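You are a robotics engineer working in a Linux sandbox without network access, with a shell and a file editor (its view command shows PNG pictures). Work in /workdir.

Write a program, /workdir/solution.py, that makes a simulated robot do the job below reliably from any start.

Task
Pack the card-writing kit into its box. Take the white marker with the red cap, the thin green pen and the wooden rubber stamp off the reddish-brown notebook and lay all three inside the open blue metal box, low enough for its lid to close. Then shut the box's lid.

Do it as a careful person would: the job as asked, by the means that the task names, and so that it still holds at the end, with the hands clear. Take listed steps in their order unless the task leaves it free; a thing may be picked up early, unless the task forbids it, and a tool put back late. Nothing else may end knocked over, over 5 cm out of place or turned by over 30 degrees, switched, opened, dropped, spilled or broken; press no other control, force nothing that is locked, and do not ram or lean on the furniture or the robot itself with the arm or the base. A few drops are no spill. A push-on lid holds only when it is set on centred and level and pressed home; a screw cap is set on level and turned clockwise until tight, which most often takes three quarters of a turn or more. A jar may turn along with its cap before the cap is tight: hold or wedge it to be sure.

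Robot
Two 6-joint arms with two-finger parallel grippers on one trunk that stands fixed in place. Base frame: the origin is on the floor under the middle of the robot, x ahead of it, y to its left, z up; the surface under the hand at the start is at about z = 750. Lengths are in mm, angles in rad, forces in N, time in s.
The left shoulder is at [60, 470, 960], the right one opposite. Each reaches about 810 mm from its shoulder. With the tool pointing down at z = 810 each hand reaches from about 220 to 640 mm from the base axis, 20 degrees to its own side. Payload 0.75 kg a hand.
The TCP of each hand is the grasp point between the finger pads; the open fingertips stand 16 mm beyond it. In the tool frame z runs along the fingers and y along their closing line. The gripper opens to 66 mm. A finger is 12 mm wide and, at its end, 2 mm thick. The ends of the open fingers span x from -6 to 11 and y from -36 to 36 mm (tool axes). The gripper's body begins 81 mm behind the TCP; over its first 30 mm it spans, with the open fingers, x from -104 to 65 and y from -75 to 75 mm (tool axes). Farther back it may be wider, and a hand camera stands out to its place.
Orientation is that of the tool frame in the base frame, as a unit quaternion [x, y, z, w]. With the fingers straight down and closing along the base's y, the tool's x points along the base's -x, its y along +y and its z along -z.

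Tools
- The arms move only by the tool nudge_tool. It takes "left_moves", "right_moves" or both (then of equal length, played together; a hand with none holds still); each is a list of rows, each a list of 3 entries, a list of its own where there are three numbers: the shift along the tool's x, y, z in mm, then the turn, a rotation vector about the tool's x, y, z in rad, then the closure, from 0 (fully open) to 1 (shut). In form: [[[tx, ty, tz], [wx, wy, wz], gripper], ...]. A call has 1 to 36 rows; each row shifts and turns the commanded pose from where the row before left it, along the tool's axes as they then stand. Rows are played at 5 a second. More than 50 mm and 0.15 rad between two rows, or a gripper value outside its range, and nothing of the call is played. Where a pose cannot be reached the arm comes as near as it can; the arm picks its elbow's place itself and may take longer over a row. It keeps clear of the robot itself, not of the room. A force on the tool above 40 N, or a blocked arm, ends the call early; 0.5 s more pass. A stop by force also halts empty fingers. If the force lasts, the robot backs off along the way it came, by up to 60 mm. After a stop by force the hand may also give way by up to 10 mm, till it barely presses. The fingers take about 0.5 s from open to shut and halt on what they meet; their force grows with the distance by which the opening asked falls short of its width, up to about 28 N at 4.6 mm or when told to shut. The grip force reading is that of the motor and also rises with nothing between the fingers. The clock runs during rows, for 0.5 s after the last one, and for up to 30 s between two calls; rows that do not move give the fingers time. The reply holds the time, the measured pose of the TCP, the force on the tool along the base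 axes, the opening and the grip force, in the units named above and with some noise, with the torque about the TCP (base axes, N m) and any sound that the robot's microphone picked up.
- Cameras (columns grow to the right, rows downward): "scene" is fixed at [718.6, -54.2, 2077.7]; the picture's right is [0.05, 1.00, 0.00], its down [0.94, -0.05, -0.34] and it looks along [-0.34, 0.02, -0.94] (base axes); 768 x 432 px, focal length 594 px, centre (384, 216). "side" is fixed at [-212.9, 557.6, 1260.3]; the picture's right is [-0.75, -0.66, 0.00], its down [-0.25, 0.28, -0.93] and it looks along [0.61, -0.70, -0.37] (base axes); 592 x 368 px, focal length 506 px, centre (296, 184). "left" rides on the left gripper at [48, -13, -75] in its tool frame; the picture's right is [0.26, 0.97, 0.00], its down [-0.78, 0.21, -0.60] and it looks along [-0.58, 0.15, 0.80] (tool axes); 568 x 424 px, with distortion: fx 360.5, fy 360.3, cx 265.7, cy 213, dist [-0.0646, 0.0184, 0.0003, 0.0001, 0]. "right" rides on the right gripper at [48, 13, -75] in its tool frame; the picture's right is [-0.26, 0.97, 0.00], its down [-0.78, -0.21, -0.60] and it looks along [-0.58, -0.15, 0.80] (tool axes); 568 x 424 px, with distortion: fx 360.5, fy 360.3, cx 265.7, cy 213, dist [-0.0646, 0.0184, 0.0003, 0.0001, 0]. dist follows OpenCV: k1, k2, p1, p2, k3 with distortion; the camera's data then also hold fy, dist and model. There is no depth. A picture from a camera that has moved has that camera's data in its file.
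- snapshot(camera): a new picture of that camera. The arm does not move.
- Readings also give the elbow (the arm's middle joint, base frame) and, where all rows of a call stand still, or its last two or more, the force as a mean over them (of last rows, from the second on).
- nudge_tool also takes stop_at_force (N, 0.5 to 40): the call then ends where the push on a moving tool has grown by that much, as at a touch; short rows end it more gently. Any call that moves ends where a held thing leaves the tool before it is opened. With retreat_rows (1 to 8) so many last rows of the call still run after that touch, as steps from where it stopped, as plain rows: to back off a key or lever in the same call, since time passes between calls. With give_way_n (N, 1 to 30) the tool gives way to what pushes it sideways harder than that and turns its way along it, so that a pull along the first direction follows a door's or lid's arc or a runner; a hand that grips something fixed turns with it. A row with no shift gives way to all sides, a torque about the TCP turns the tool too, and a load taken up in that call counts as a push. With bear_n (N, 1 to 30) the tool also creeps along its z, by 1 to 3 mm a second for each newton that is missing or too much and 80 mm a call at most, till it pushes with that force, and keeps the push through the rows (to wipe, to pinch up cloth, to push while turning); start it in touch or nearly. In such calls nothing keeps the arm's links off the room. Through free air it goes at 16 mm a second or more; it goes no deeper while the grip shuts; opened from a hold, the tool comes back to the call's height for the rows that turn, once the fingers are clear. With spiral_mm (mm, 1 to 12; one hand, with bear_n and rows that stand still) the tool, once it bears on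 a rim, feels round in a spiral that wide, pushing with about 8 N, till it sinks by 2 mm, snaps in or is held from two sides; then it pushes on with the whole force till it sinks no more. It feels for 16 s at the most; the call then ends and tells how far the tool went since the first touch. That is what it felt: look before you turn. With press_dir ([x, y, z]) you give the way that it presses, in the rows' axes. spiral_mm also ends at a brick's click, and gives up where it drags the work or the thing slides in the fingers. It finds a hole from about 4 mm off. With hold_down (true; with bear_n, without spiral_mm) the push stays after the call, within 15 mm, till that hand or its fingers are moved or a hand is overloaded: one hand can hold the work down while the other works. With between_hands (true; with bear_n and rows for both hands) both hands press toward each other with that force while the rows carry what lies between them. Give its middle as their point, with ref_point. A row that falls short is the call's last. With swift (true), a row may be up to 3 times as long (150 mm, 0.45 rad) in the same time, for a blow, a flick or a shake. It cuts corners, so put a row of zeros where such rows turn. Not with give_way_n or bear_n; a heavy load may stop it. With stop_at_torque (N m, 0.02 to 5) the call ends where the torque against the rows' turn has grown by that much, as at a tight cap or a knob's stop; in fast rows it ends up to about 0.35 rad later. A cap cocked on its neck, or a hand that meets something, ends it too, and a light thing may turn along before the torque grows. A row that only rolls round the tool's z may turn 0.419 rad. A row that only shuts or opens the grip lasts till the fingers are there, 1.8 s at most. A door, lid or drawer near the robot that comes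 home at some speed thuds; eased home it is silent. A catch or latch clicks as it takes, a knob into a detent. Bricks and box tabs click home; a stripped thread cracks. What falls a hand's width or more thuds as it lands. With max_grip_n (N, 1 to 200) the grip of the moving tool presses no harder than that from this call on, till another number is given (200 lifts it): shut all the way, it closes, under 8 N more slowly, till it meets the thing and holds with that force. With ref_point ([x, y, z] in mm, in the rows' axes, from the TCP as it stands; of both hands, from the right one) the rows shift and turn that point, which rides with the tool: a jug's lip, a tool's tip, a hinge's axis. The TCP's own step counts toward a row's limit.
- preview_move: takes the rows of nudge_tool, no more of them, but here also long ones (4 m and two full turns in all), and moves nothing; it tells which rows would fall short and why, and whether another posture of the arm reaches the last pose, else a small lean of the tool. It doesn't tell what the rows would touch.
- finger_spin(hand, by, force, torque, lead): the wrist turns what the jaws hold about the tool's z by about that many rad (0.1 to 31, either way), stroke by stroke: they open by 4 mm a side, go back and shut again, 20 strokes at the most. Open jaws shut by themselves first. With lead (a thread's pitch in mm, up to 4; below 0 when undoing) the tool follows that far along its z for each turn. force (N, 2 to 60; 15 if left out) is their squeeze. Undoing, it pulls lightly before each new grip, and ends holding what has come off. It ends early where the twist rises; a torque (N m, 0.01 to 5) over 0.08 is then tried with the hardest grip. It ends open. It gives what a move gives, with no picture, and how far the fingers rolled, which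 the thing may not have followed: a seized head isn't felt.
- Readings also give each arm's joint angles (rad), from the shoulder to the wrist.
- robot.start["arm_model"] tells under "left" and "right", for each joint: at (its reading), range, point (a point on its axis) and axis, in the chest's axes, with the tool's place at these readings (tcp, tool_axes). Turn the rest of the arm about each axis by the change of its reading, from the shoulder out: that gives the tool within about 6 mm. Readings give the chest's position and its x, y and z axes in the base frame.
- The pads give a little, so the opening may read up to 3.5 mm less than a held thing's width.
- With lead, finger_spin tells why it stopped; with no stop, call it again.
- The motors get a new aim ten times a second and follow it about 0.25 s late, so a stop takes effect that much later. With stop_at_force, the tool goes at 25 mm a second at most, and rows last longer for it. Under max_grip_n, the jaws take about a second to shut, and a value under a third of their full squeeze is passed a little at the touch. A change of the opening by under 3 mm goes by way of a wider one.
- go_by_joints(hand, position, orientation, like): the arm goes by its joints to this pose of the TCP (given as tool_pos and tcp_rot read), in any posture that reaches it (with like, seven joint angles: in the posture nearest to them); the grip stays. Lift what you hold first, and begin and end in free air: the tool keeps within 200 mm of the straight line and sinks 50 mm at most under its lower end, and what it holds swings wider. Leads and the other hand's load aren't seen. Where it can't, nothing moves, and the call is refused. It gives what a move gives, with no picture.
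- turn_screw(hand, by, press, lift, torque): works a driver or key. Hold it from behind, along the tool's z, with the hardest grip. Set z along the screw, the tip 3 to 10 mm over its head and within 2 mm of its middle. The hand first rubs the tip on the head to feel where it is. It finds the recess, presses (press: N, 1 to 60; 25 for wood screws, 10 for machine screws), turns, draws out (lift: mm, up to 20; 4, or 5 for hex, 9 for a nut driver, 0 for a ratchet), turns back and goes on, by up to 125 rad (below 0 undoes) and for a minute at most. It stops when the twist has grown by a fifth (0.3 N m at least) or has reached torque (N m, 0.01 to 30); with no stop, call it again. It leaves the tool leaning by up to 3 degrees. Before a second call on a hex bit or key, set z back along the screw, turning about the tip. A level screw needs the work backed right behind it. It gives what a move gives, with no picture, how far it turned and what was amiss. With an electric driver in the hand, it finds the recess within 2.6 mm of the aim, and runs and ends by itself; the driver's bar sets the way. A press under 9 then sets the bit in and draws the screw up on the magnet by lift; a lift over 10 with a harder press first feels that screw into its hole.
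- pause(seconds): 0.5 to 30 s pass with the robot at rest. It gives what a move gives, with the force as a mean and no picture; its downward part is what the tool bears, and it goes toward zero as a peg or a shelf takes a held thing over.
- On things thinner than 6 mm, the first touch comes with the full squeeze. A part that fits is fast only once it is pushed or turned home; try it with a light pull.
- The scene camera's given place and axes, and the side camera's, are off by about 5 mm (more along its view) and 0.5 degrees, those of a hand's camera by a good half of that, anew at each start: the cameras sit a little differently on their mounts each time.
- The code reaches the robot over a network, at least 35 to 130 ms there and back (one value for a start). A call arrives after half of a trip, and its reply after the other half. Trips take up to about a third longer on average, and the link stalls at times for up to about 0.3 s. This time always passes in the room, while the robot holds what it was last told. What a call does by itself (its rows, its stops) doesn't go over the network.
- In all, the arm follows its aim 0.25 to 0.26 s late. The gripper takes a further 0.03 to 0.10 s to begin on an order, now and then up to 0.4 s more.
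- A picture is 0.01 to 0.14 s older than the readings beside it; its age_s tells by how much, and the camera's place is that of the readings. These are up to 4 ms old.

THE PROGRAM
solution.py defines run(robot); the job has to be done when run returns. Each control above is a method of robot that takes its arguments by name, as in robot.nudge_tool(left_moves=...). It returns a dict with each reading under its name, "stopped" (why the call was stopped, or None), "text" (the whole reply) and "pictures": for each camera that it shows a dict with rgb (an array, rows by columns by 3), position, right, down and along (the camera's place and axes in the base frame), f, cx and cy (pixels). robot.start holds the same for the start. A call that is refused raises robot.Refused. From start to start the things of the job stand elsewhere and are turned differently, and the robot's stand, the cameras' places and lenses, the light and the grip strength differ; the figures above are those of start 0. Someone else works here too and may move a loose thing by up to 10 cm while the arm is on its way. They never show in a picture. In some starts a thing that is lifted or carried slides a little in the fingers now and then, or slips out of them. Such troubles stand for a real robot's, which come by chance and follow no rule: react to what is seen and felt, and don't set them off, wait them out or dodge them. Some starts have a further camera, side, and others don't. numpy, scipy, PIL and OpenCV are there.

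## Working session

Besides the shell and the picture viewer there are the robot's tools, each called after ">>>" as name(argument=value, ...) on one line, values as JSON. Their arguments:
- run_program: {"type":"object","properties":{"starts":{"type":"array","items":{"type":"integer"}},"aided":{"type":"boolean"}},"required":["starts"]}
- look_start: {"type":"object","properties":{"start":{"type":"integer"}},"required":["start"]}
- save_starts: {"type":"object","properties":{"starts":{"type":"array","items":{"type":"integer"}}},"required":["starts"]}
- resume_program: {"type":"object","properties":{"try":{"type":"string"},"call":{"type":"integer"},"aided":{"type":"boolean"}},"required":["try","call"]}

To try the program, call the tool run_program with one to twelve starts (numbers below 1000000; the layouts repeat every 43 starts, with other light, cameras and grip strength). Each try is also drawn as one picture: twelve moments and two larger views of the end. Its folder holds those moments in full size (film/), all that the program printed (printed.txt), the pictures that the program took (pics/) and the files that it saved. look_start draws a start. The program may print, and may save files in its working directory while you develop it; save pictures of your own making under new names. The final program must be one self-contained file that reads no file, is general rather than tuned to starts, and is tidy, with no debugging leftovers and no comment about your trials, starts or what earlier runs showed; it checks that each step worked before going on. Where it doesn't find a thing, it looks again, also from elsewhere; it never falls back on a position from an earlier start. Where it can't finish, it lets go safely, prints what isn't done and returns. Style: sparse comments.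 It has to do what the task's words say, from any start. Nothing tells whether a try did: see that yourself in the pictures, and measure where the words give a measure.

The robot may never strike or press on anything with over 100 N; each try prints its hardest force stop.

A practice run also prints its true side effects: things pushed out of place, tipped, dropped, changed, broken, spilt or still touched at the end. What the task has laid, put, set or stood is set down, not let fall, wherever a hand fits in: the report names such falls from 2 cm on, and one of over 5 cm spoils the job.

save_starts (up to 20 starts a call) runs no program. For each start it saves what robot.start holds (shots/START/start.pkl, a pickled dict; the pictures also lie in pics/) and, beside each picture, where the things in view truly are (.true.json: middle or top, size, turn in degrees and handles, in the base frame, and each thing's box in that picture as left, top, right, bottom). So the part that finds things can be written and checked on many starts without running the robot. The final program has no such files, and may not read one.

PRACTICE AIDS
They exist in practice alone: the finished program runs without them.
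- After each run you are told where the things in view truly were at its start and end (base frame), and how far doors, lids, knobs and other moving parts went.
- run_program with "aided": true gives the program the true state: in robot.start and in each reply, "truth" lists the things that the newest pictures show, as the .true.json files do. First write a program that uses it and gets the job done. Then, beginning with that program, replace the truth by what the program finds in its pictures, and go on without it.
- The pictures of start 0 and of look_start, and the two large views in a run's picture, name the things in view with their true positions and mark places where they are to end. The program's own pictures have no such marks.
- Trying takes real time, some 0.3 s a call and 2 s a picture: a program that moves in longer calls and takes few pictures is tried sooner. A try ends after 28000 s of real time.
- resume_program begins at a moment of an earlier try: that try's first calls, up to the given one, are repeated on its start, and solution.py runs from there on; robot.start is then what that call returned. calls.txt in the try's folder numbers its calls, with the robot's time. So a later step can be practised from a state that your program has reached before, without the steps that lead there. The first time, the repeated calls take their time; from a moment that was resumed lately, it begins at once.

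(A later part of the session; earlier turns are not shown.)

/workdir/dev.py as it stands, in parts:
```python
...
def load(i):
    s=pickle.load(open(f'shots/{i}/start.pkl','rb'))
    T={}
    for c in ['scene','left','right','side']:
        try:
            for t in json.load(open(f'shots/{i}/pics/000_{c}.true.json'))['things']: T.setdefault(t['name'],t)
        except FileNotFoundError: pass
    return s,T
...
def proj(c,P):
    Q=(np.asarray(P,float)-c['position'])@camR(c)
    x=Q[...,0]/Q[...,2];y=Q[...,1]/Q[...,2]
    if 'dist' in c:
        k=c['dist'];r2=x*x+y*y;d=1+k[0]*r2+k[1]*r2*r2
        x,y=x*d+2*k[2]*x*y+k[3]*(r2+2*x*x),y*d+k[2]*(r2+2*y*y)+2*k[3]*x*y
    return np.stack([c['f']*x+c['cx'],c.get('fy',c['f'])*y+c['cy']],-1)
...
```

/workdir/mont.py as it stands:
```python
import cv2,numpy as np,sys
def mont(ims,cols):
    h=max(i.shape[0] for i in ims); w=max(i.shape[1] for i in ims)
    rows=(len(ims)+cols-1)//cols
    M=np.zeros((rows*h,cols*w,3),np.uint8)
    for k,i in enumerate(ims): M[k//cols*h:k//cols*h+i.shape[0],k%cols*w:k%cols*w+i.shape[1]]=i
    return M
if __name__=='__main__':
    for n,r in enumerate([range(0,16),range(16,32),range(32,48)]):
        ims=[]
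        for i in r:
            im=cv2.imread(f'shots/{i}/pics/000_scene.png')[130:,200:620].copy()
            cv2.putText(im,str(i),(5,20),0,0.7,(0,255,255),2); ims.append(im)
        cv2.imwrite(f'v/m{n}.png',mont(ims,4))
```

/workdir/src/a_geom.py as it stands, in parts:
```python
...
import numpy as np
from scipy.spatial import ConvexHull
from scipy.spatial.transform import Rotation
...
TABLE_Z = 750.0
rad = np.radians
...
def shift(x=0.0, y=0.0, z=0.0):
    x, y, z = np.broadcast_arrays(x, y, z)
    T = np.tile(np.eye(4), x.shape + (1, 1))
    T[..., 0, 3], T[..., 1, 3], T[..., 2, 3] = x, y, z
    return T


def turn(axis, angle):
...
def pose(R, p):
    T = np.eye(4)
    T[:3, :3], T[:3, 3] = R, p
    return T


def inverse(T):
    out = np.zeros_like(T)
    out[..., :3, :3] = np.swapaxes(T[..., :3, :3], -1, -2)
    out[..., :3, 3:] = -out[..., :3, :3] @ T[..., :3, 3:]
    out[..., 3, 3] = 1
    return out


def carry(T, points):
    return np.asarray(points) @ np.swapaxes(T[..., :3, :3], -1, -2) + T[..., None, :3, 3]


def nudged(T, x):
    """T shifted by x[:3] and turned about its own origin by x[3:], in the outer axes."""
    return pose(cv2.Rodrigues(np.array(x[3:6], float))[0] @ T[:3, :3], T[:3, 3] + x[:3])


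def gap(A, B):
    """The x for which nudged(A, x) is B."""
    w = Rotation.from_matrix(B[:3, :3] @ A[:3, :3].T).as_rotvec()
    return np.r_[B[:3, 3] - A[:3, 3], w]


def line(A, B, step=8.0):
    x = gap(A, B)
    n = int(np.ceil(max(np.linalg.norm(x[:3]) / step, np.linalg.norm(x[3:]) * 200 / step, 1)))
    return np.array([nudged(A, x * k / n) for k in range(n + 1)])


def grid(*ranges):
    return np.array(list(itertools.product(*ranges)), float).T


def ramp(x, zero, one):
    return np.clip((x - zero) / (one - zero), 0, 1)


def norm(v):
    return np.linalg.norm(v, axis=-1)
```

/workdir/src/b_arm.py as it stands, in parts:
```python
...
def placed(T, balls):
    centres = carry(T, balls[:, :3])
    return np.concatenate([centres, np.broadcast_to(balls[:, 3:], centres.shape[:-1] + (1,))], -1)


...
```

```bash
cd /workdir; python3 - <<'E'
import glob,cv2
from mont import mont
fs=sorted(glob.glob('runs/004_start1/pics/*left.png'))[:6]+sorted(glob.glob('runs/005_start3/pics/*.png'))[3:6]
print(fs)
cv2.imwrite('v/a.png',mont([cv2.resize(cv2.imread(f),(568,424)) for f in fs],3))
E
```

```text
['runs/004_start1/pics/000_left.png', 'runs/004_start1/pics/002_left.png', 'runs/004_start1/pics/009_left.png', 'runs/004_start1/pics/011_left.png', 'runs/004_start1/pics/016_left.png', 'runs/004_start1/pics/020_left.png', 'runs/005_start3/pics/000_side.png', 'runs/005_start3/pics/002_right.png', 'runs/005_start3/pics/004_right.png']
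```

View /workdir/v/a.png

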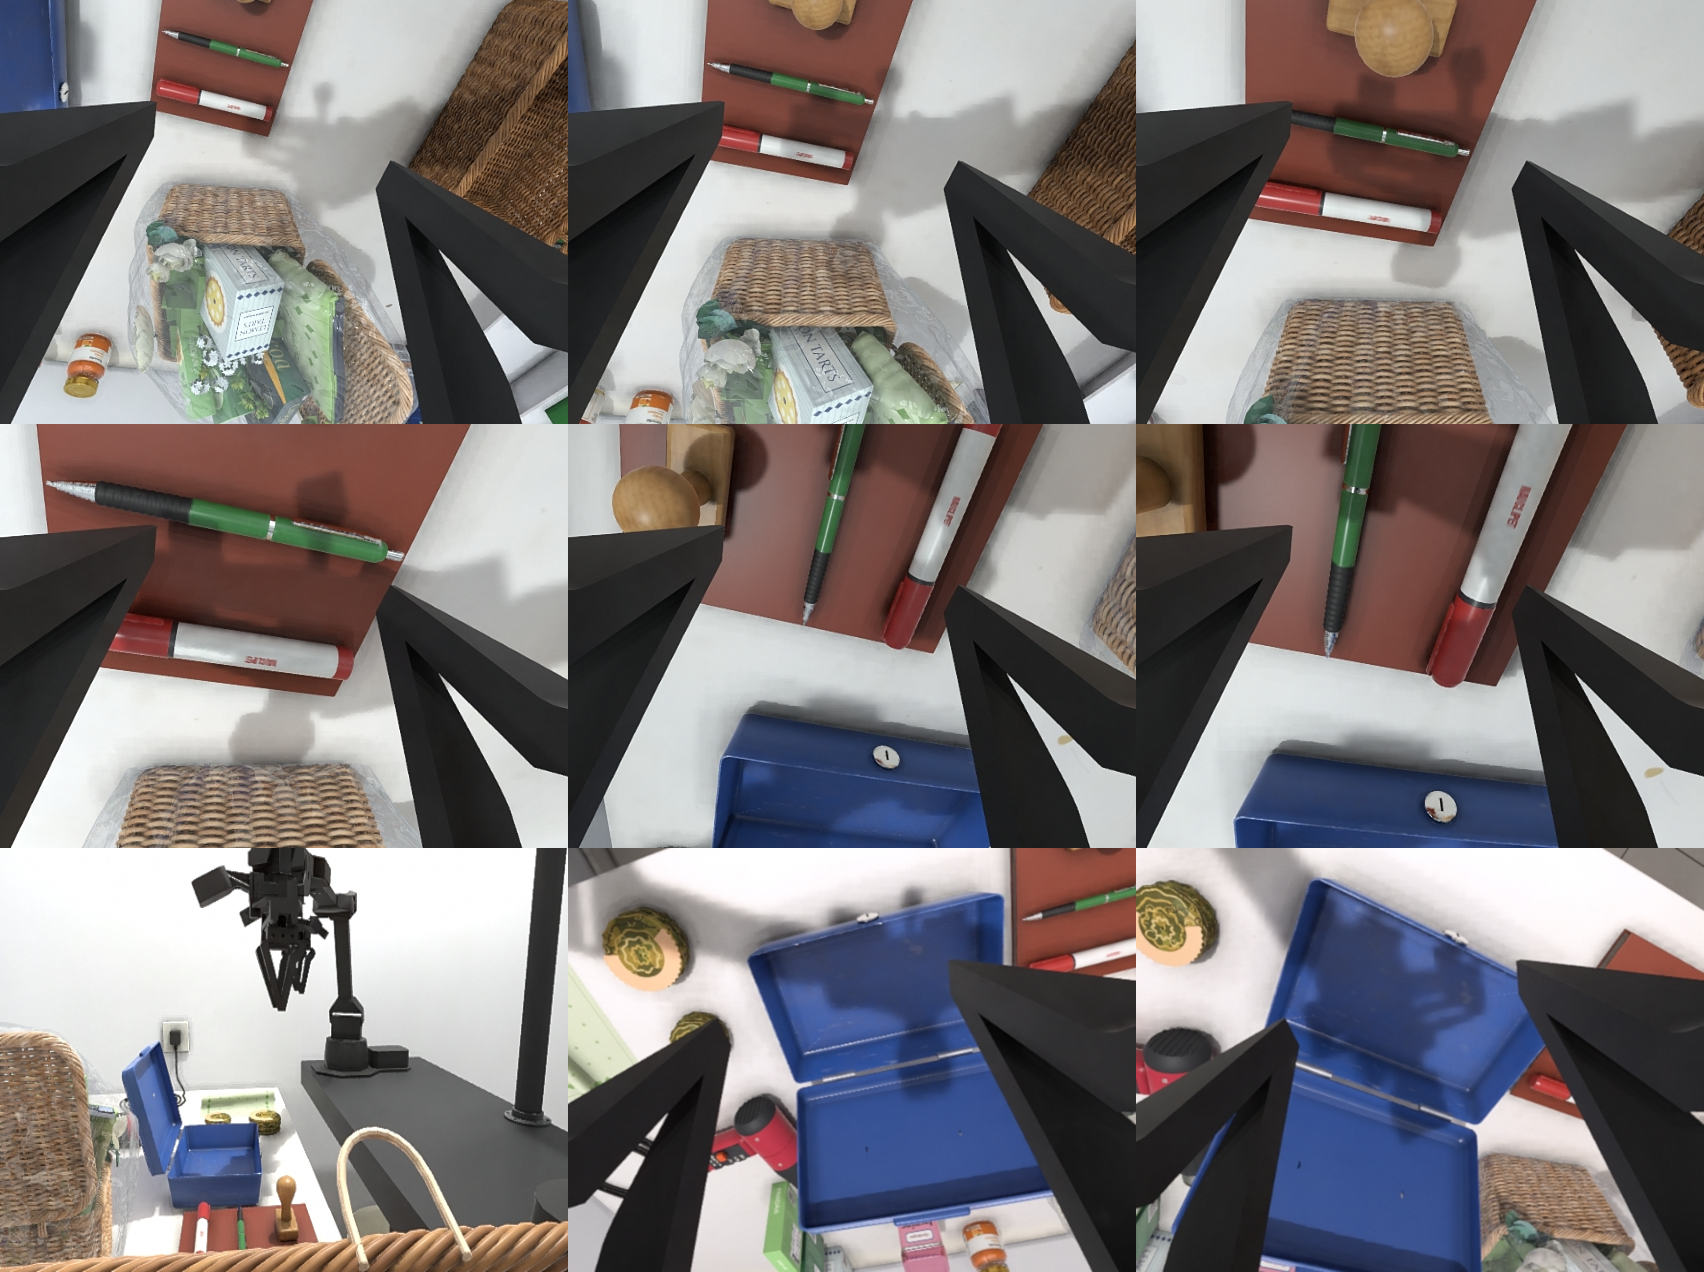

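```bash
cd /workdir; cat > src/c_shapes.py <<'E'

# ---------------------------------------------------------------- the things' shapes

BLUE, BROWN, RED, WHITE, GREEN, WOOD, DARK = range(7)
BOX_HALF, BOX_HEIGHT, BOX_FLOOR = np.array([123.6, 82.8]), 53.4, 2.0
BOOK_HALF, BOOK_HEIGHT = np.array([105.0, 75.0]), 14.0
LID_OPEN, LID_REACH, LID_THICK = rad(105), 170.0, 23.6


class Solid:
    """A convex piece of one colour."""

    def __init__(self, colour, corners, open_top=False):
        self.colour, self.corners = colour, np.array(corners, float)
        self.top = self.corners[:, 2].max() - 0.1 if open_top else np.inf
        self.centre = self.corners.mean(0)
        hull = ConvexHull(self.corners)
        self.planes = hull.equations
        self.inradius = -(self.planes[:, :3] @ self.centre + self.planes[:, 3]).max()
        self.edges = np.array([(face[k - 1], face[k - 2], i, j)
                               for i, face in enumerate(hull.simplices)
                               for k, j in enumerate(hull.neighbors[i])
                               if j > i and self.planes[i, :3] @ self.planes[j, :3] < 0.99999])

    def contour(self, eye, step):
        """Points along the silhouette seen from the eye, and their outward normals."""
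        facing = self.planes[:, :3] @ eye + self.planes[:, 3] > 0
        edges = self.edges[facing[self.edges[:, 2]] != facing[self.edges[:, 3]]]
        start = self.corners[edges[:, 0]]
        along = self.corners[edges[:, 1]] - start
        lengths = norm(along)
        marks = np.arange(step / 2, lengths.sum(), step)
        k = np.searchsorted(lengths.cumsum(), marks)
        points = start[k] + along[k] * ((lengths.cumsum()[k] - marks) / lengths[k])[:, None]
        normals = np.cross(points - eye, along[k])
        outward = np.sign((normals * (points - self.centre)).sum(1))
        return points, normals * (outward / norm(normals))[:, None]

    def covers(self, eye, points):
        """Which points line up with this piece, and which of them it hides."""
        rays = points - eye
        slope = rays @ self.planes[:, :3].T
        t = -(self.planes[:, :3] @ eye + self.planes[:, 3]) / np.where(abs(slope) < 1e-9, 1e-9, slope)
        enter, leave = np.where(slope < 0, t, -1e9).max(1), np.where(slope >= 0, t, 1e9).min(1)
        lined_up = (enter < leave) & (leave > 0)
        looked_into = (eye[2] + enter * rays[:, 2] > self.top) & (leave > 0.98)
        return lined_up, lined_up & (enter < 0.999) & ~looked_into


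def rounded(half, radius, z, y=0.0):
    angles = rad(np.arange(4)[:, None] * 90 + np.array([0, 45, 90]))
    centres = np.array([(1, 1), (-1, 1), (-1, -1), (1, -1)]) * (np.array(half) - radius)
    return [(cx + radius * np.cos(a), y + cy + radius * np.sin(a), z)
            for (cx, cy), corner in zip(centres, angles) for a in corner]


def turned(colour, profile, axis):
    angles = np.arange(14) * 2 * np.pi / 14
    rings = [(r * np.cos(a), r * np.sin(a), at) for at, r in profile for a in angles]
    return Solid(colour, np.roll(rings, 1 if axis == "x" else 0, axis=1))


def lid_frame(angle):
    return shift(0, 86, 54) @ turn("x", -angle)


def box_parts(lid_angle):
    body = rounded(BOX_HALF, 6.4, BOX_HEIGHT) + rounded((117, 77.4), 6.4, 0)
    lid = (rounded((122.7, 82.3), 6.9, -1.2, -87.1) + rounded((122.7, 82.3), 6.9, 19.7, -87.1)
           + rounded((118.9, 78.5), 6.9, LID_THICK, -87.1))
    return [Solid(BLUE, body, open_top=True), Solid(BLUE, carry(lid_frame(lid_angle), lid))]


class Thing:
    """parts: what is seen, the most telling first. rests: its poses on a level floor at the origin."""

    def __init__(self, name, parts, step, rests, balls=None):
        self.name, self.parts, self.step, self.rests = name, parts, step, rests
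        self.balls = None if balls is None else np.array(balls, float)
        self.pose = None


def rod_balls(half, radius):
    return [(x, 0, 0, radius) for x in np.linspace(radius - half, half - radius, 15)]


def make_box():
    return Thing("box", box_parts(LID_OPEN), 8, [np.eye(4)])


def make_notebook():
    corners = rounded(BOOK_HALF, 1, 0) + rounded(BOOK_HALF, 1, BOOK_HEIGHT)
    return Thing("notebook", [Solid(BROWN, corners)], 8, [np.eye(4)])


def make_marker():
    parts = [turned(RED, [(-67.5, 7), (-64, 9), (-21, 9.4)], "x"),
             turned(WHITE, [(-19, 9), (60, 9)], "x"),
             turned(RED, [(60, 9), (67.5, 8.3)], "x")]
    return Thing("marker", parts, 4, [shift(z=9.2)], rod_balls(67.5, 9.2))


def make_pen():
    parts = [turned(GREEN, [(-19.5, 5.2), (60, 5.2), (63, 4)], "x"),
             turned(DARK, [(-54, 4.6), (-19.5, 5.3)], "x")]
    return Thing("pen", parts, 4, [shift(z=5.2)], rod_balls(71, 5.2))


def make_stamp():
    knob = [(38, 7.6), (45, 10), (55, 14), (62, 15.2), (68, 14), (73, 10.8), (76.5, 6), (78, 1)]
    parts = [Solid(WOOD, rounded((31, 16), 2, 1) + rounded((31, 16), 2, 19)),
             turned(WOOD, [(19, 7.5), (38, 7.5)], "z"), turned(WOOD, knob, "z")]
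    rests = [np.eye(4), shift(z=16) @ turn("x", rad(91)), shift(z=35.5) @ turn("y", rad(111))]
    balls = [(x, y, 9.5, 10.5) for x in (-22, -7, 7, 22) for y in (-7, 7)]
    balls += [(0, 0, 26, 7.5), (0, 0, 36, 7.5), (0, 0, 47, 10.5), (0, 0, 62, 15.5)]
    return Thing("stamp", parts, 4, rests, balls)
E
cat > src/d_vision.py <<'E'

# ---------------------------------------------------------------- pictures

RANDOM = np.random.default_rng(0)


def colour_maps(rgb):
    """For each colour of the things, how well each pixel has it (0 to 1)."""
    soft = cv2.GaussianBlur(rgb.astype(np.float32), (0, 0), 0.6)
    log = np.log(soft + 8)
    red, blue, value = log[..., 0] - log[..., 1], log[..., 2] - log[..., 1], soft.max(2)
    pale = (abs(red - 0.03) < 0.2) & (abs(blue) < 0.16) & (value > 110)
    if pale.mean() > 0.01:
        grey = pale & (value <= max(245, np.percentile(value[pale], 5)))
        red, blue = red - np.median(red[grey]), blue - np.median(blue[grey])
        value = value / np.percentile(value[pale], 70)
    else:
        value = value / 220
    strength, hue = np.hypot(red, blue), np.degrees(np.arctan2(blue, red))

    def band(low, high, blur, weak, strong):
        return (ramp(hue, low - blur, low + blur) * ramp(hue, high + blur, high - blur)
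                * ramp(strength, weak, strong))

    maps = np.zeros((7,) + value.shape, np.float32)
    maps[BLUE] = band(80, 155, 8, 0.1, 0.25)
    maps[BROWN] = band(-30, -5, 4, 0.12, 0.28)
    maps[RED] = band(-7.5, 20, 2.5, 0.25, 0.45)
    maps[WHITE] = ramp(strength, 0.2, 0.1) * ramp(value, 0.35, 0.48)
    maps[GREEN] = band(-170, -100, 10, 0.1, 0.25)
    maps[WOOD] = band(-80, -36, 5, 0.18, 0.35)
    maps[DARK] = ramp(strength, 0.3, 0.18) * ramp(value, 0.45, 0.33)
    return maps


def camera_pose(picture):
    u, _, v = np.linalg.svd(np.array([picture["right"], picture["down"], picture["along"]], float).T)
    return pose(u @ v, picture["position"])


def motions(x, pivot):
    """Transforms that shift by x[:, :3] and turn by x[:, 3:] about the pivot."""
    T = shift(*(pivot + x[:, :3]).T)
    T[:, :3, :3] = Rotation.from_rotvec(x[:, 3:]).as_matrix()
    return T @ shift(*-pivot)


class View:
    def __init__(self, picture):
        self.rgb = picture["rgb"].astype(np.float32)
        self.maps = colour_maps(self.rgb)
        self.size = np.array(self.rgb.shape[1::-1])
        self.focal = np.array([picture["f"], picture.get("fy", picture["f"])])
        self.middle = np.array([picture["cx"], picture["cy"]]) - 0.5
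        self.dist = np.array(picture.get("dist", np.zeros(5)), float)
        self.pose = camera_pose(picture)

    def project(self, points, moves=np.eye(4)):
        p = carry(inverse(self.pose) @ moves, points)
        xy = np.clip(p[..., :2] / np.maximum(p[..., 2:], 1), -1.5, 1.5)
        r2 = (xy * xy).sum(-1, keepdims=True)
        return xy * (1 + self.dist[0] * r2 + self.dist[1] * r2 * r2) * self.focal + self.middle

    def on_level(self, pixels, z):
        xy = cv2.undistortPoints(((pixels - self.middle) / self.focal)[:, None], np.eye(3), self.dist)
        rays = np.c_[xy[:, 0], np.ones(len(xy))] @ self.pose[:3, :3].T
        eye = self.pose[:3, 3]
        return eye + rays * ((z - eye[2]) / np.minimum(rays[:, 2], -1e-3))[:, None]

    def colour_at(self, pixels, colours):
        """The given colours and the darkness at these pixels; off the picture all is dark."""
        u, v = np.rint(pixels[..., 0]).astype(int), np.rint(pixels[..., 1]).astype(int)
        within = (u >= 0) & (u < self.size[0]) & (v >= 0) & (v < self.size[1])
        u, v = u * within, v * within
        return self.maps[colours, v, u] * within, np.where(within, self.maps[DARK, v, u], 1)

    def outline(self, thing, T, others=()):
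        """Rows of point, outward normal, colour and inradius for the visible outline of a thing at T."""
        eye = self.pose[:3, 3]
        pieces = [(inverse(T), part) for part in thing.parts]
        pieces += [(inverse(other.pose), part) for other in others if other is not thing for part in other.parts]
        rows = []
        for part in thing.parts:
            points, normals = part.contour(carry(inverse(T), [eye])[0], thing.step)
            points, normals = carry(T, points), normals @ T[:3, :3].T
            clear = np.ones(len(points), bool)
            for into, piece in pieces:
                if piece is not part:
                    lined_up, hidden = piece.covers(carry(into, [eye])[0], carry(into, points + normals))
                    clear &= ~(lined_up if piece.colour == part.colour else hidden)
            rows.append(np.c_[points, normals, np.tile([part.colour, part.inradius], (len(points), 1))][clear])
        return np.concatenate(rows)

    def evidence(self, outline, moves=np.eye(4)):
        """How many outline points show their colour inside but not outside, and how many are in sight."""
        points, normals, colours = outline[:, :3], outline[:, 3:6], outline[:, 6].astype(int)
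        reach = np.maximum(np.resize([2, 7, 4, 11], len(points)),
                           1.3 * norm(points - self.pose[:3, 3]) / self.focal[0])
        inner, dark_in = self.colour_at(
            self.project(points - normals * np.minimum(reach, outline[:, 7])[:, None], moves), colours)
        outer, dark_out = self.colour_at(self.project(points + normals * reach[:, None], moves), colours)
        return (inner - outer).sum(-1), (1 - np.minimum(dark_in, dark_out)).sum(-1)

    def climb(self, outline, pivot, spread, count=400):
        """The motion, drawn from the covariance spread, that suits the outline best."""
        best, doubt = np.zeros(6), np.linalg.pinv(spread)
        for scale in (1, 0.5, 0.25, 0.12):
            trials = best + RANDOM.multivariate_normal(np.zeros(6), spread * scale ** 2, count)
            trials[0] = best
            hits, seen = self.evidence(outline, motions(trials, pivot))
            best = trials[np.argmax(hits - 0.25 * seen - 0.3 * ((trials @ doubt) * trials).sum(1))]
        return motions(best[None], pivot)[0]

    def edges(self, outline, reach):
        """Look along the normals for the true edge: usable points, their pixels and directions."""
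        points, colours = outline[:, :3], outline[:, 6:7].astype(int)
        pixels = self.project(points)
        along = self.project(points + 0.1 * np.cross(outline[:, 3:6], self.pose[:3, 3] - points) / 100) - pixels
        across = along[:, ::-1] * [1, -1] / np.maximum(norm(along), 1e-9)[:, None]
        across *= np.sign((across * (self.project(points + 0.1 * outline[:, 3:6]) - pixels)).sum(1))[:, None]
        steps = np.arange(-reach - 5, reach + 6)
        samples = (pixels[:, None] + across[:, None] * steps[:, None]).astype(np.float32)
        shade, dark = self.colour_at(samples, colours)
        at = np.arange(5, len(steps) - 5)
        outside = np.maximum(shade, dark)
        score = sum(shade[:, at - k] - outside[:, at + k] for k in (2, 3, 4, 5)) / 4
        score += 0.1 * (shade[:, at - 1] - shade[:, at + 1]) - 0.1 * abs(steps[at]) / reach
        best = at[score.argmax(1)]
        rgb = cv2.remap(self.rgb, samples[..., 0], samples[..., 1], cv2.INTER_LINEAR)
        rgb = rgb[np.arange(len(rgb))[:, None], best[:, None] + np.arange(-4, 5)]
        inner, outer = rgb[:, :2].mean(1, keepdims=True), rgb[:, -2:].mean(1, keepdims=True)
        share = ((rgb[:, 2:-2] - outer) * (inner - outer)).sum(2) / (((inner - outer) ** 2).sum(2) + 1e-6)
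        offset = steps[best] - 2.5 + np.clip(share, -0.2, 1.2).sum(1)
        good = score.max(1) > 0.65
        return points[good], (pixels + across * offset[:, None])[good], across[good]

    def fit(self, things, spreads, others, own=None):
        """Fit the things' poses to their edges, and the camera's too if own gives its pivot pose,
        expected pivot pose and spread. Returns the pivot's fitted pose and spread."""
        pivot, expected, spread = own or (self.pose, self.pose, np.zeros((6, 6)))
        mount = inverse(pivot) @ self.pose
        poses = [pivot] + [thing.pose for thing in things]
        priors = [expected] + poses[1:]
        stiffness = block_diag(*[np.linalg.inv(s + 1e-12 * np.eye(6)) for s in [spread] + spreads])
        for reach in (12, 8, 5, 4):
            outlines = [self.outline(thing, thing.pose, others) for thing in things]
            found = [self.edges(o, reach) if len(o) else (o[:, :3], o[:, :2], o[:, :2]) for o in outlines]
            found = [(carry(inverse(thing.pose), f[0]),) + f[1:] for thing, f in zip(things, found)]
            for _ in range(3):
                matrix = stiffness.copy()
                pull = stiffness @ np.concatenate([gap(a, b) for a, b in zip(priors, poses)])
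                for k, (local, pixels, across) in enumerate(found, 1):
                    points = carry(poses[k], local)
                    here = self.project(points)
                    miss = ((here - pixels) * across).sum(1)
                    slope = np.stack([((self.project(points + d) - here) * across).sum(1) * 100
                                      for d in 0.01 * np.eye(3)], 1)
                    J = np.zeros((len(points), len(pull)))
                    for j, sign in ((0, -1), (k, 1)):
                        J[:, 6 * j:6 * j + 6] = sign * np.c_[slope, np.cross(points - poses[j][:3, 3], slope)]
                    weight = 0.2 / ((reach / 4) ** 2 + miss ** 2)
                    matrix += J.T @ (J * weight[:, None])
                    pull += J.T @ (weight * miss)
                step = -np.linalg.solve(matrix, pull).reshape(-1, 6)
                poses = [nudged(T, x) for T, x in zip(poses, step)]
                self.pose = poses[0] @ mount
            for thing, T in zip(things, poses[1:]):
                thing.pose = T
        return poses[0], np.linalg.inv(matrix)[:6, :6]

    def guesses(self, thing, floor_at, allowed, others):
        """Likely resting poses, from the patches that have the thing's most telling colour."""
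        key = thing.parts[0]
        count, labels = cv2.connectedComponents((self.maps[key.colour] > 0.5).astype(np.uint8))
        v, u = np.nonzero(labels)
        if not len(u):
            return []
        pixels, labels = np.c_[u, v].astype(float), labels[v, u]
        spots = self.on_level(pixels, TABLE_Z + 20)
        area = (norm(spots - self.pose[:3, 3]) / self.focal[0]) ** 2 * allowed(spots)
        sizes = np.bincount(labels, area, count)
        wanted = np.prod(np.sort(np.ptp(key.corners, axis=0))[1:])
        found = []
        for label in np.argsort(abs(np.log(sizes / wanted + 1e-9)))[:6]:
            if sizes[label] < wanted / 15:
                continue
            seeds = RANDOM.permutation(pixels[(labels == label) & (area > 0)])[:100]
            floor = floor_at(self.on_level(seeds, TABLE_Z + 20).mean(0))
            for rest in thing.rests:
                centre = carry(rest, [key.centre])[0]
                spots = self.on_level(seeds, floor + centre[2])
                middle = spots.mean(0)
                moves = shift(*(spots - middle).T)
                best = (-np.inf, None)
                for yaw in rad(np.arange(0, 360, 12)):
                    T = shift(*middle) @ turn("z", yaw) @ shift(*-centre) @ rest
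                    hits, seen = self.evidence(self.outline(thing, T, others), moves)
                    score = hits - 0.25 * seen
                    if score.max() > best[0]:
                        best = score.max(), moves[score.argmax()] @ T
                found.append(best)
        return [T for _, T in sorted(found, key=lambda pair: -pair[0])[:3]]

    def settle(self, thing, T, others):
        """The best resting pose near T, its share of matching outline and the share that is in sight."""
        size = max(np.ptp(thing.parts[0].corners, axis=0)) / 100 + 1
        for scale in (2.5, 1):
            T = self.climb(self.outline(thing, T, others), T[:3, 3], flat(size * scale, rad(2.5) * scale), 150) @ T
        return (T,) + self.match(thing, T, others)

    def match(self, thing, T, others):
        hits, seen = self.evidence(self.outline(thing, T, others))
        return hits / max(seen, 5), seen / max(len(self.outline(thing, T)), 1)


def loose(mm, angle):
    return np.diag([mm ** 2] * 3 + [angle ** 2] * 3)


def flat(mm, angle):
    return np.diag([mm ** 2, mm ** 2, 0, 0, 0, angle ** 2])
E
sed -i 's/^from scipy.spatial import ConvexHull/from scipy.linalg import block_diag\nfrom scipy.spatial import ConvexHull/' src/a_geom.py
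cat > lib.py <<'E'
import glob
exec(''.join(open(f).read() for f in sorted(glob.glob('/workdir/src/*.py'))))
import dev,time,pickle
from mont import mont
np.set_printoptions(precision=2,suppress=True,linewidth=200)
NAMES={'box':'cash box','notebook':'notebook','marker':'marker pen','pen':'pen','stamp':'rubber stamp'}
def truepose(name,T):
    t=T[NAMES[name]];c=t['centre'];y=rad(t['yaw'])
    if name=='box':return shift(c[0],c[1],750)@turn('z',y)
    if name=='notebook':return shift(c[0],c[1],750)@turn('z',y+np.pi/2)
    if name=='stamp':return shift(c[0],c[1],764)@turn('z',np.pi/2)
    return shift(c[0],c[1],764+(9.2 if name=='marker' else 5.2))@turn('z',np.pi/2)
def paint(view,things,s=1,others=None):
    im=cv2.resize(view.rgb[...,::-1].astype(np.uint8),None,fx=s,fy=s,interpolation=cv2.INTER_CUBIC)
    for t in things:
        if t.pose is None: continue
        o=view.outline(t,t.pose,[x for x in (others or things) if x.pose is not None])
        for u,v in (view.project(o[:,:3])+.5)*s-.5:
            if abs(u)<3000 and abs(v)<3000: cv2.circle(im,(int(u*16),int(v*16)),16,(0,255,255),-1,cv2.LINE_AA,4)
    return im
def mapim(view):
    pal=np.array([(255,80,0),(40,60,130),(0,0,255),(230,230,230),(0,220,0),(0,190,240),(90,40,90)],np.float32)
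    return np.clip(np.tensordot(view.maps,pal,(0,0)),0,255).astype(np.uint8)
E
cat > u1.py <<'E'
from lib import *
ims=[]
for i in (0,1,3,9,14,22,26,31,34,37,45,50):
    s,T=dev.load(i);v=View(s['pictures']['scene']);u,w=v.project(np.array([T['notebook']['centre']]))[0].astype(int)
    sl=np.s_[max(w-60,0):w+60,u-70:u+50]
    ims+= [cv2.resize(x[sl],(280,280),interpolation=cv2.INTER_NEAREST) for x in (v.rgb[...,::-1].astype(np.uint8),mapim(v))]
cv2.imwrite('v/a.png',mont(ims,6))
E
python3 u1.py
```

```text
(no output)
```

View /workdir/v/a.png

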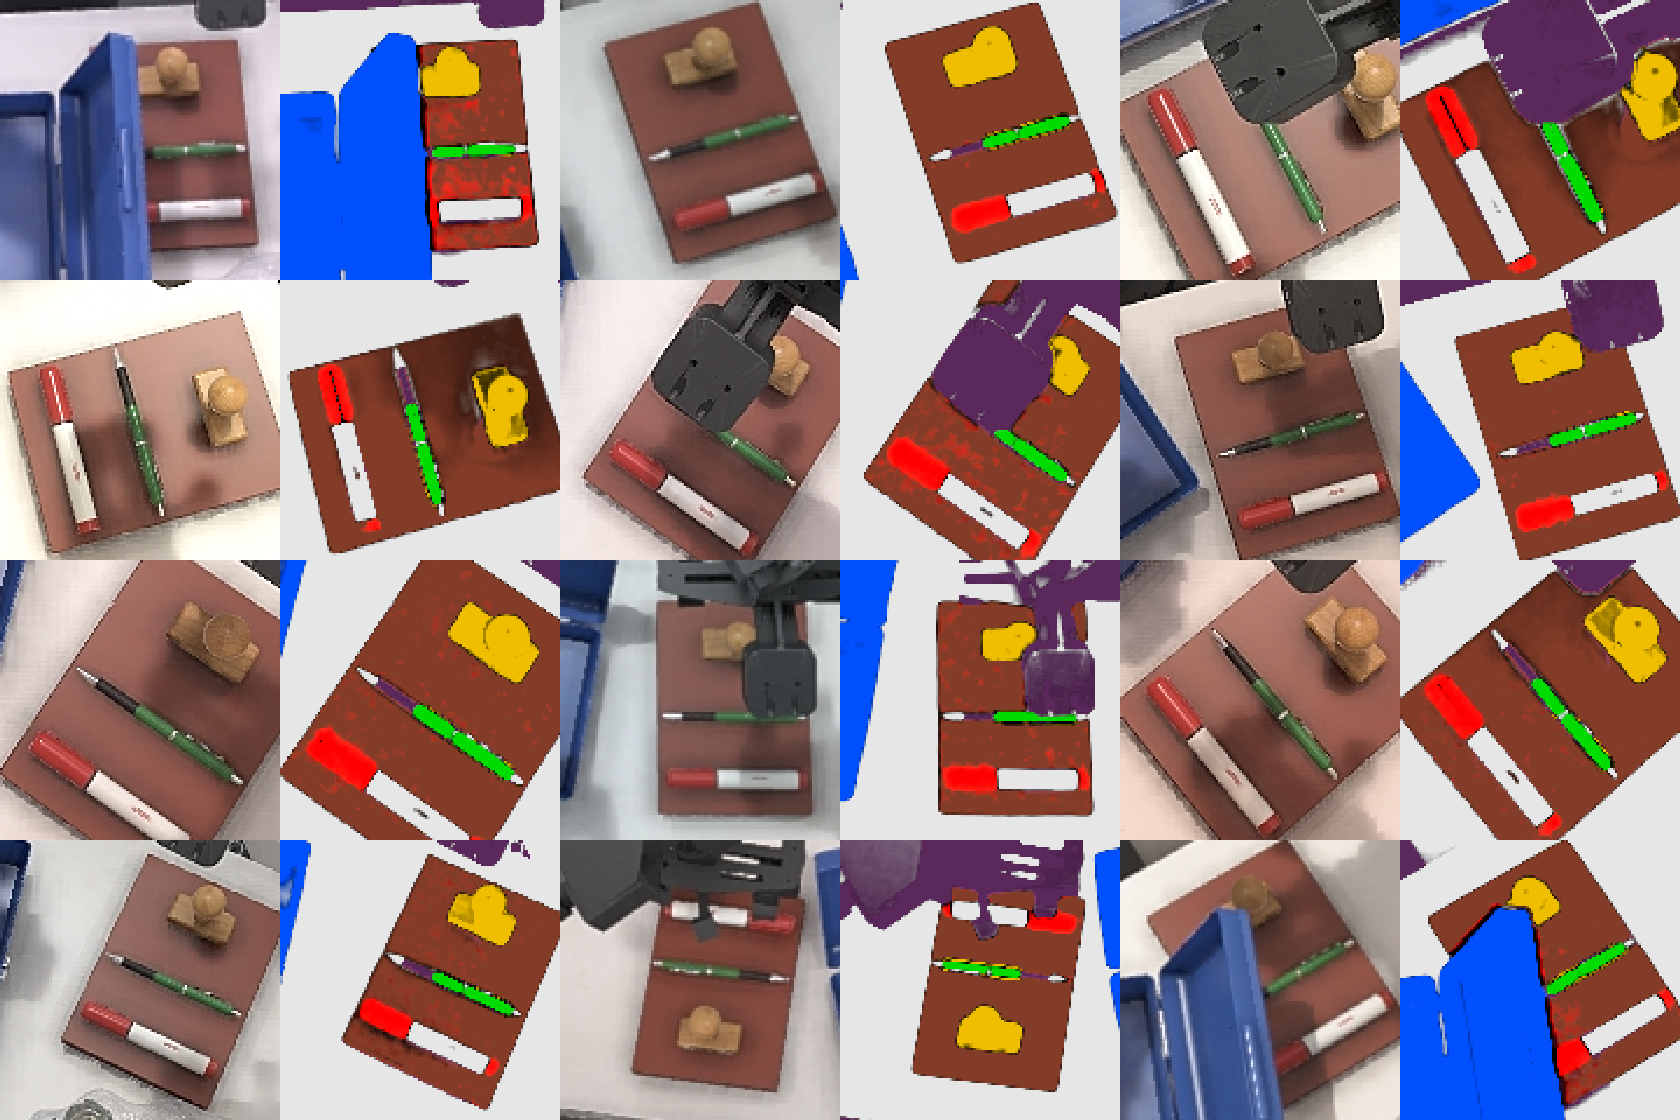

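```bash
cd /workdir; cat > u2.py <<'E'
from lib import *
def hs(rgb):
    soft = cv2.GaussianBlur(rgb.astype(np.float32), (0, 0), 0.6)
    log = np.log(soft + 8)
    red, blue, value = log[..., 0] - log[..., 1], log[..., 2] - log[..., 1], soft.max(2)
    pale = (abs(red - 0.03) < 0.2) & (abs(blue) < 0.16) & (value > 110)
    grey = pale & (value <= max(245, np.percentile(value[pale], 5)))
    return red - np.median(red[grey]), blue - np.median(blue[grey])
im=np.full((500,1300,3),255,np.uint8)
def P(a,b,c,r=1):
    for x,y in zip(a,b): cv2.circle(im,(int(100+x*800),int(200-y*800)),r,c,-1)
for i in range(60):
    s,T=dev.load(i);v=View(s['pictures']['scene']);a,b=hs(v.rgb)
    if 'marker pen' not in T or 'notebook' not in T: continue
    th=[make_box(),make_notebook(),make_marker()]
    for t in th:t.pose=truepose(t.name,T)
    M=v.climb(np.concatenate([v.outline(t,t.pose,th) for t in th]),th[1].pose[:3,3],flat(6,.005))
    for t in th:t.pose=M@t.pose
    eye=v.pose[:3,3]
    def vis(X):
        I=inverse(th[0].pose);ok=np.ones(len(X),bool)
        for d in np.r_[np.eye(3),-np.eye(3)]*5: ok&=~th[0].parts[1].covers(carry(I,[eye])[0],carry(I,X+d))[1]
        u=np.rint(v.project(X[ok])).astype(int);u=u[v.maps[DARK,u[:,1],u[:,0]]<.1];return a[u[:,1],u[:,0]],b[u[:,1],u[:,0]]
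    x,y=grid(range(-60,-28,4),(-4,0,4));P(*vis(carry(th[2].pose,np.c_[x,y,0*x])),(0,0,255))
    x,y=grid((-20,35,45,92),range(-65,66,13));P(*vis(carry(th[1].pose,np.c_[x,y,0*x+14])),(120,60,0))
for a in np.arange(0,1.5,.2):cv2.line(im,(int(100+a*800),0),(int(100+a*800),500),(180,180,180));cv2.putText(im,'%.1f'%a,(int(100+a*800),15),0,.5,(0,0,0))
for b in np.arange(-.3,.3,.1):cv2.line(im,(0,int(200-b*800)),(1300,int(200-b*800)),(180,180,180));cv2.putText(im,'%.1f'%b,(0,int(200-b*800)),0,.5,(0,0,0))
cv2.imwrite('v/a.png',im)
E
python3 u2.py
```

```text
(no output)
```

View /workdir/v/a.png

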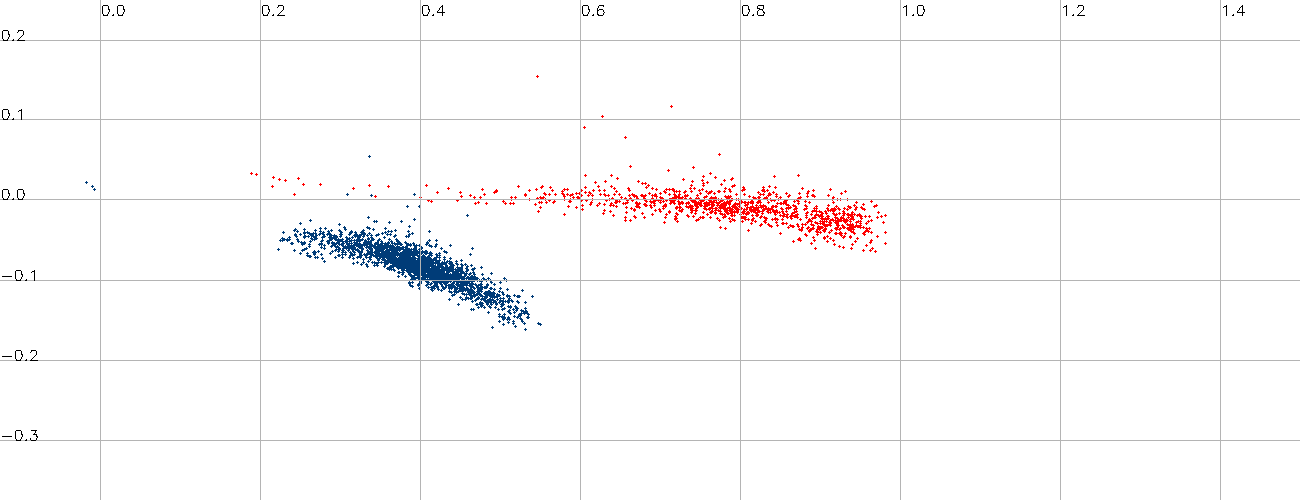

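```bash
cd /workdir; python3 - <<'E'
s=open('src/d_vision.py').read()
s=s.replace('''    maps[BROWN] = band(-30, -5, 4, 0.12, 0.28)
    maps[RED] = band(-7.5, 20, 2.5, 0.25, 0.45)
''','''    maps[RED] = band(-12, 20, 4, 0.25, 0.4) * ramp(blue + 0.3 * red, 0.09, 0.15)
    maps[BROWN] = band(-30, 8, 4, 0.12, 0.25) * (1 - maps[RED])
''')
s=s.replace('''    def guesses(self, thing, floor_at, allowed, others):
        """Likely resting poses, from the patches that have the thing's most telling colour."""
        key = thing.parts[0]
''','''    def guesses(self, thing, key, floor_at, allowed, others):
        """Likely resting poses, from the patches that have the colour of the part key."""
''')
s=s.replace("if sizes[label] < wanted / 15:","if not wanted / 15 < sizes[label] < wanted * 8:")
open('src/d_vision.py','w').write(s)
s=open('src/c_shapes.py').read()
s=s.replace('''"""parts: what is seen, the most telling first. rests: its poses on a level floor at the origin."""''','''"""parts: what is seen of it. rests: its poses on a level floor at the origin."""''')
open('src/c_shapes.py','w').write(s)
E
cat > src/e_world.py <<'E'

# ---------------------------------------------------------------- what lies where

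class World:
    def __init__(self):
        self.box, self.notebook = make_box(), make_notebook()
        self.items = [make_marker(), make_pen(), make_stamp()]
        self.lid_angle = LID_OPEN
        self.held = set()
        self.surroundings = None

    def known(self):
        return [t for t in [self.box, self.notebook] + self.items if t.pose is not None and t not in self.held]

    def over(self, thing, half, points):
        if thing.pose is None:
            return np.zeros(len(points), bool)
        return (abs(carry(inverse(thing.pose), points)[:, :2]) < half).all(1)

    def floor_at(self, point):
        if self.over(self.box, BOX_HALF, [point])[0]:
            return TABLE_Z + BOX_FLOOR
        return TABLE_Z + BOOK_HEIGHT * self.over(self.notebook, BOOK_HALF, [point])[0]

    def packed(self, item):
        return (item.pose is not None and item not in self.held
                and self.over(self.box, BOX_HALF, carry(item.pose, item.balls[:, :3])).all()
                and placed(item.pose, item.balls)[:, 2:].sum(1).max() < TABLE_Z + BOX_HEIGHT + 10)

    def in_work_area(self, points):
        return (points[:, 0] > 170) & (points[:, 0] < 720) & (abs(points[:, 1]) < 450)

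    def locate(self, view, thing):
        """Confirm the thing where it was, or find it anew. False if this view can't tell."""
        others = self.known()
        options, hidden = [], False
        if thing.pose is not None:
            hidden = view.match(thing, thing.pose, others)[1] < 0.3
            if not hidden:
                options.append(view.settle(thing, thing.pose, others))
        if not options or options[0][1] < 0.7:
            floor_at = self.floor_at if thing in self.items else lambda point: TABLE_Z
            for key in {part.colour: part for part in thing.parts[::-1] if part.colour != DARK}.values():
                options += [view.settle(thing, T, others)
                            for T in view.guesses(thing, key, floor_at, self.in_work_area, others)]
        options = [o for o in options if o[1] > (0.6 if hidden else 0.45) and o[2] > (0.6 if hidden else 0.25)]
        if options:
            thing.pose = max(options, key=lambda o: (o[1] - 0.25) * o[2])[0]
        elif not hidden:
            thing.pose = None
        return bool(options)

    def survey(self, view):
        """Update everything from a picture of the fixed camera."""
        for thing in (self.box, self.notebook):
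            if self.locate(view, thing):
                view.fit([thing], [flat(5, rad(3))], self.known())
        for item in self.items:
            if item not in self.held:
                self.locate(view, item)
E
cat > u3.py <<'E'
from lib import *
import sys
for i in range(int(sys.argv[1]),int(sys.argv[2])):
    s,T=dev.load(i);t0=time.time();v=View(s['pictures']['scene']);w=World();w.survey(v);out=[]
    for t in [w.box,w.notebook]+w.items:
        if t.pose is None or NAMES[t.name] not in T: out.append('%-24s'%(t.name+' none'));continue
        x=gap(truepose(t.name,T),t.pose);a=np.degrees(x[5]);tl=np.degrees(np.arccos(np.clip(t.pose[2,2],-1,1)))
        if t.name in('notebook','stamp'):a=(a+90)%180-90
        m=v.match(t,t.pose,w.known())
        out.append('%s%4.0f%4.0f%5.0f%s %.2f %.2f'%(t.name[0],x[0],x[1],a,'L' if tl>5 else ' ',*m))
    print('%2d %.1fs'%(i,time.time()-t0),' | '.join(out),flush=True)
E
export OMP_NUM_THREADS=1 OPENBLAS_NUM_THREADS=1; (python3 u3.py 0 22 > v/o1.txt 2>&1 & python3 u3.py 22 44 > v/o2.txt 2>&1; wait); cat v/o1.txt v/o2.txt
```

```text
 0 10.3s box none                 | n   2   5   -0  0.50 0.97 | m   1  45 -180  0.65 1.00 | p   3   5    0  0.72 1.00 | s  -0   5   -0  0.80 1.00
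 1 13.3s b -12  -4   -0  0.73 1.00 | n -11  -5    0  0.97 1.00 | m -13  -4   -0  0.93 1.00 | p -12  -4    1  0.92 1.00 | s -14  -4    5  1.00 1.00
 2 11.6s b   2  -8    0  0.63 0.91 | n -42  -7    1  0.61 0.80 | m 236-458  119  0.82 0.69 | p   2  -7    0  0.95 1.00 | s  -1  -5    2  0.98 1.00
 3 9.0s b  -3  -2   -0  0.68 1.00 | notebook none            | m  -4  -4   -0  0.94 1.00 | p  -3  -3    3  0.97 0.76 | s  -8  -4   -5  0.76 0.84
 4 11.8s box none                 | n  10  -4    0  0.95 1.00 | m   8  -2    0  0.97 1.00 | p  10  -2    1  0.96 1.00 | s   7  -4    4  0.97 1.00
 5 12.4s b   7  -3   -0  0.66 0.99 | n   7  -3   -0  0.92 0.87 | m   6  -4   -0  0.93 1.00 | p   8  -5   -1  0.93 0.99 | s   6  -5    4  0.91 1.00
 6 11.9s b  -8  -8   -1  0.73 0.95 | notebook none            | m  -8  -5   -2  0.86 0.45 | p  -7  -5   -4  0.90 0.45 | s  -8  16  -78L 0.88 0.63
 7 12.5s b   8  -1    0  0.68 1.00 | n   7   3   -0  0.93 0.76 | m   9   4   -0  0.92 0.85 | p   9   2    2  0.88 0.73 | s   3  22   82L 0.74 0.72
 8 8.6s b -16   3    1  0.58 1.00 | n -13   4   -0  0.91 0.91 | m -14   4    0  0.97 1.00 | p -15   3    1  0.92 1.00 | s -16   5    4  0.97 1.00
 9 7.7s box none                 | n  17   3   -1  0.86 1.00 | m  15   1    1  0.89 1.00 | p  15  -0    0  0.96 1.00 | s  14   1    0  0.79 1.00
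10 9.5s box none                 | n  10   2   -1  0.81 0.91 | m  10   1    1  0.94 1.00 | p  12   1   -0  0.95 1.00 | s 221 306   60L 0.79 0.81
11 7.5s box none                 | n   2   9   -0  0.75 0.82 | m   1   7    1  0.92 1.00 | p   0   7   -1  0.99 0.84 | s  -1   7   -7  0.80 0.76
12 11.3s b   5 -10   -1  0.66 0.91 | n   8 -13    0  0.75 0.53 | m   3 -13   -4  0.78 0.44 | p   8 -11    1  0.89 1.00 | s   6 -11    6  0.98 1.00
13 7.3s box none                 | n  10   3   -0  0.90 1.00 | m   8   2    0  0.94 1.00 | p  10   2    1  0.89 1.00 | s   8   3    2  0.93 1.00
14 7.7s box none                 | n-103   3   -1  0.35 0.57 | m  -0   2    0  0.97 1.00 | p  -2  -1   -1  0.82 0.49 | s  -4   1   -3  0.93 0.56
15 13.0s b   2  -2   -0  0.73 1.00 | n  36 -32   89  0.45 0.74 | m   4  -2   -1  0.92 0.80 | p   6  -3   -0  0.94 0.79 | s  -2   1    4  0.99 1.00
16 11.8s b  -8  -6    0  0.74 0.69 | n  -9  -6    0  0.98 0.99 | m -10  -6    1  0.92 1.00 | p  -9  37  180  0.68 0.99 | s -12  -5    4  1.00 1.00
17 11.5s box none                 | n  -5  -1   -0  0.53 0.92 | m  -7  -2   -1  0.81 1.00 | p  -6  -3    1  0.76 0.99 | s -10  -1    0  0.63 1.00
18 7.6s b -40 -29 -179  0.45 0.96 | n  -8   4   -0  0.93 0.88 | m  -8   3   -1  0.97 1.00 | p  -7   2    1  0.96 1.00 | s  -9   2    3  0.95 1.00
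19 11.4s b  -5   6    1  0.61 0.86 | n -53   7   -0  0.67 0.65 | m  -7   6    1  0.91 1.00 | p  -5  47  179  0.68 0.99 | s  -6   6   -1  0.90 1.00
20 11.0s b   4 -99 -179  0.44 0.87 | n -45  -2    0  0.53 0.58 | m  -1   2   -0  0.95 0.62 | p   1  40  179  0.69 0.99 | s  -1  -2    2  0.96 1.00
21 8.2s box none                 | n  -7   3   -0  0.99 0.98 | m  -7   4    1  0.96 1.00 | p  -7  45 -179  0.68 1.00 | s  -9   3    4  0.99 1.00
22 11.0s b   2  -2   -0  0.66 0.84 | n  59  -2    0  0.48 0.92 | m   3  -0   -1  0.96 1.00 | p   4  -1   -0  0.92 1.00 | s   0  -1    1  0.98 0.69
23 11.7s b  -1   6   -1  0.62 0.83 | n   0   8   -0  0.98 0.67 | m   3  46  179  0.64 0.96 | p   2   8   -2  0.94 0.76 | s   1   8   -5  0.98 1.00
24 7.6s b   6 -24   -1  0.70 0.90 | n   7 -22   -0  0.95 1.00 | m   7 -23    0  0.95 1.00 | p   7 -22    1  0.97 1.00 | s   5 -24   -3  0.78 1.00
25 11.3s b  16   8    1  0.72 0.99 | n  17   7    0  0.91 0.85 | m  16   9    1  0.93 0.82 | p  16   7    1  0.95 1.00 | s  15   6    2  0.97 1.00
26 9.4s box none                 | n -36   3   -0  0.63 0.70 | m   8   5    1  0.94 0.68 | p   8   4   -1  0.95 1.00 | s   6   2    1  0.98 1.00
27 10.9s b   2   5    1  0.69 0.94 | n  -0   6    1  0.67 0.42 | m  -1   7    1  0.77 0.69 | p  -2  46 -177  1.00 0.60 | s  12   1  -56L 0.59 0.87
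28 9.0s box none                 | n   2  -2   -0  0.56 0.88 | m   1  -3   -1  0.95 1.00 | p   3  -2   -2  0.91 1.00 | s   1 -18   80L 0.51 1.00
29 8.8s box none                 | n -85   0    0  0.65 0.60 | m  16  -1    0  0.97 1.00 | p  17  -2   -0  0.93 0.99 | s  15  -1   -5  0.92 0.71
30 12.2s box none                 | n   6  -5   -0  0.86 0.99 | m   6  -5    0  0.89 1.00 | p   8  -4   -1  0.94 1.00 | s   8  -3   -4  0.98 1.00
31 7.7s box none                 | notebook none            | m   5   9   -0  0.95 1.00 | p   6   7   -1  0.92 0.99 | s   2   7    2  0.81 0.80
32 9.5s b  -4   1    0  0.72 0.98 | n  -2  23   -0  0.46 0.69 | m  -3   2    0  0.91 0.86 | p  -3   1    1  0.98 0.74 | s  -3  22   80L 0.92 0.61
33 11.7s b -24 -46   90  0.40 1.00 | n  60   1   -0  0.51 0.80 | m   6   1    0  0.98 1.00 | p   7   1    1  0.94 1.00 | s   3   2    4  0.99 0.68
34 10.5s b   0 -47  178  0.59 0.87 | n -47  -5   -1  0.70 0.61 | m  -3  -5    0  0.96 0.67 | p  -1  -6    0  0.91 1.00 | s  -4  -6    2  0.92 1.00
35 12.7s b -94  41 -179  0.37 0.90 | n  13  -3    0  0.93 0.99 | m  12  -2   -1  0.93 1.00 | p  13  -2   -0  0.95 0.99 | s  10  -3    4  0.99 1.00
36 10.0s b-111 -16 -179  0.45 0.97 | n  56 -12    1  0.49 0.89 | m   2 -12    1  0.94 1.00 | p   2 -12   -0  0.95 0.99 | s  -2  15   84L 0.77 0.72
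37 11.0s b  -9   8    0  0.73 1.00 | n -57   9    0  0.67 0.72 | m -11   7   -1  0.96 1.00 | p  -7   7    1  0.97 1.00 | s  -8   7   -0  0.95 1.00
38 10.0s b  -1   6    0  0.57 0.96 | n   2   6   -1  0.93 0.84 | m   1   3    0  0.96 1.00 | p   2   5   -1  0.97 0.99 | s   1   4   -1  0.88 0.70
39 7.7s b   3   4   -0  0.64 0.94 | n-100   4    0  0.56 0.67 | m   2   6    1  0.95 1.00 | p   2   5   -0  0.96 0.99 | s   0   5    3  0.99 1.00
40 13.1s b  -3  37  -91  0.44 0.97 | n  30 -29  -90  0.44 0.96 | m  -3   1    0  0.87 1.00 | p  -3  -1    0  0.92 0.98 | s  -9   1    4  0.97 1.00
41 9.5s box none                 | notebook none            | m  14   3    1  0.92 1.00 | p  14   2   -1  0.89 0.99 | s  11   2   -1  0.96 0.97
42 10.4s box none                 | n   1  -5   -0  0.96 0.98 | m  -1  -5    0  0.94 1.00 | p   0  -3   -1  0.95 1.00 | s  -3  -4    3  0.98 1.00
43 11.3s box none                 | n  -1  -1    0  0.65 0.99 | m  -1   0   -0  0.59 1.00 | p   1  43 -179  0.64 1.00 | s  -1  -2    1  0.67 1.00
```

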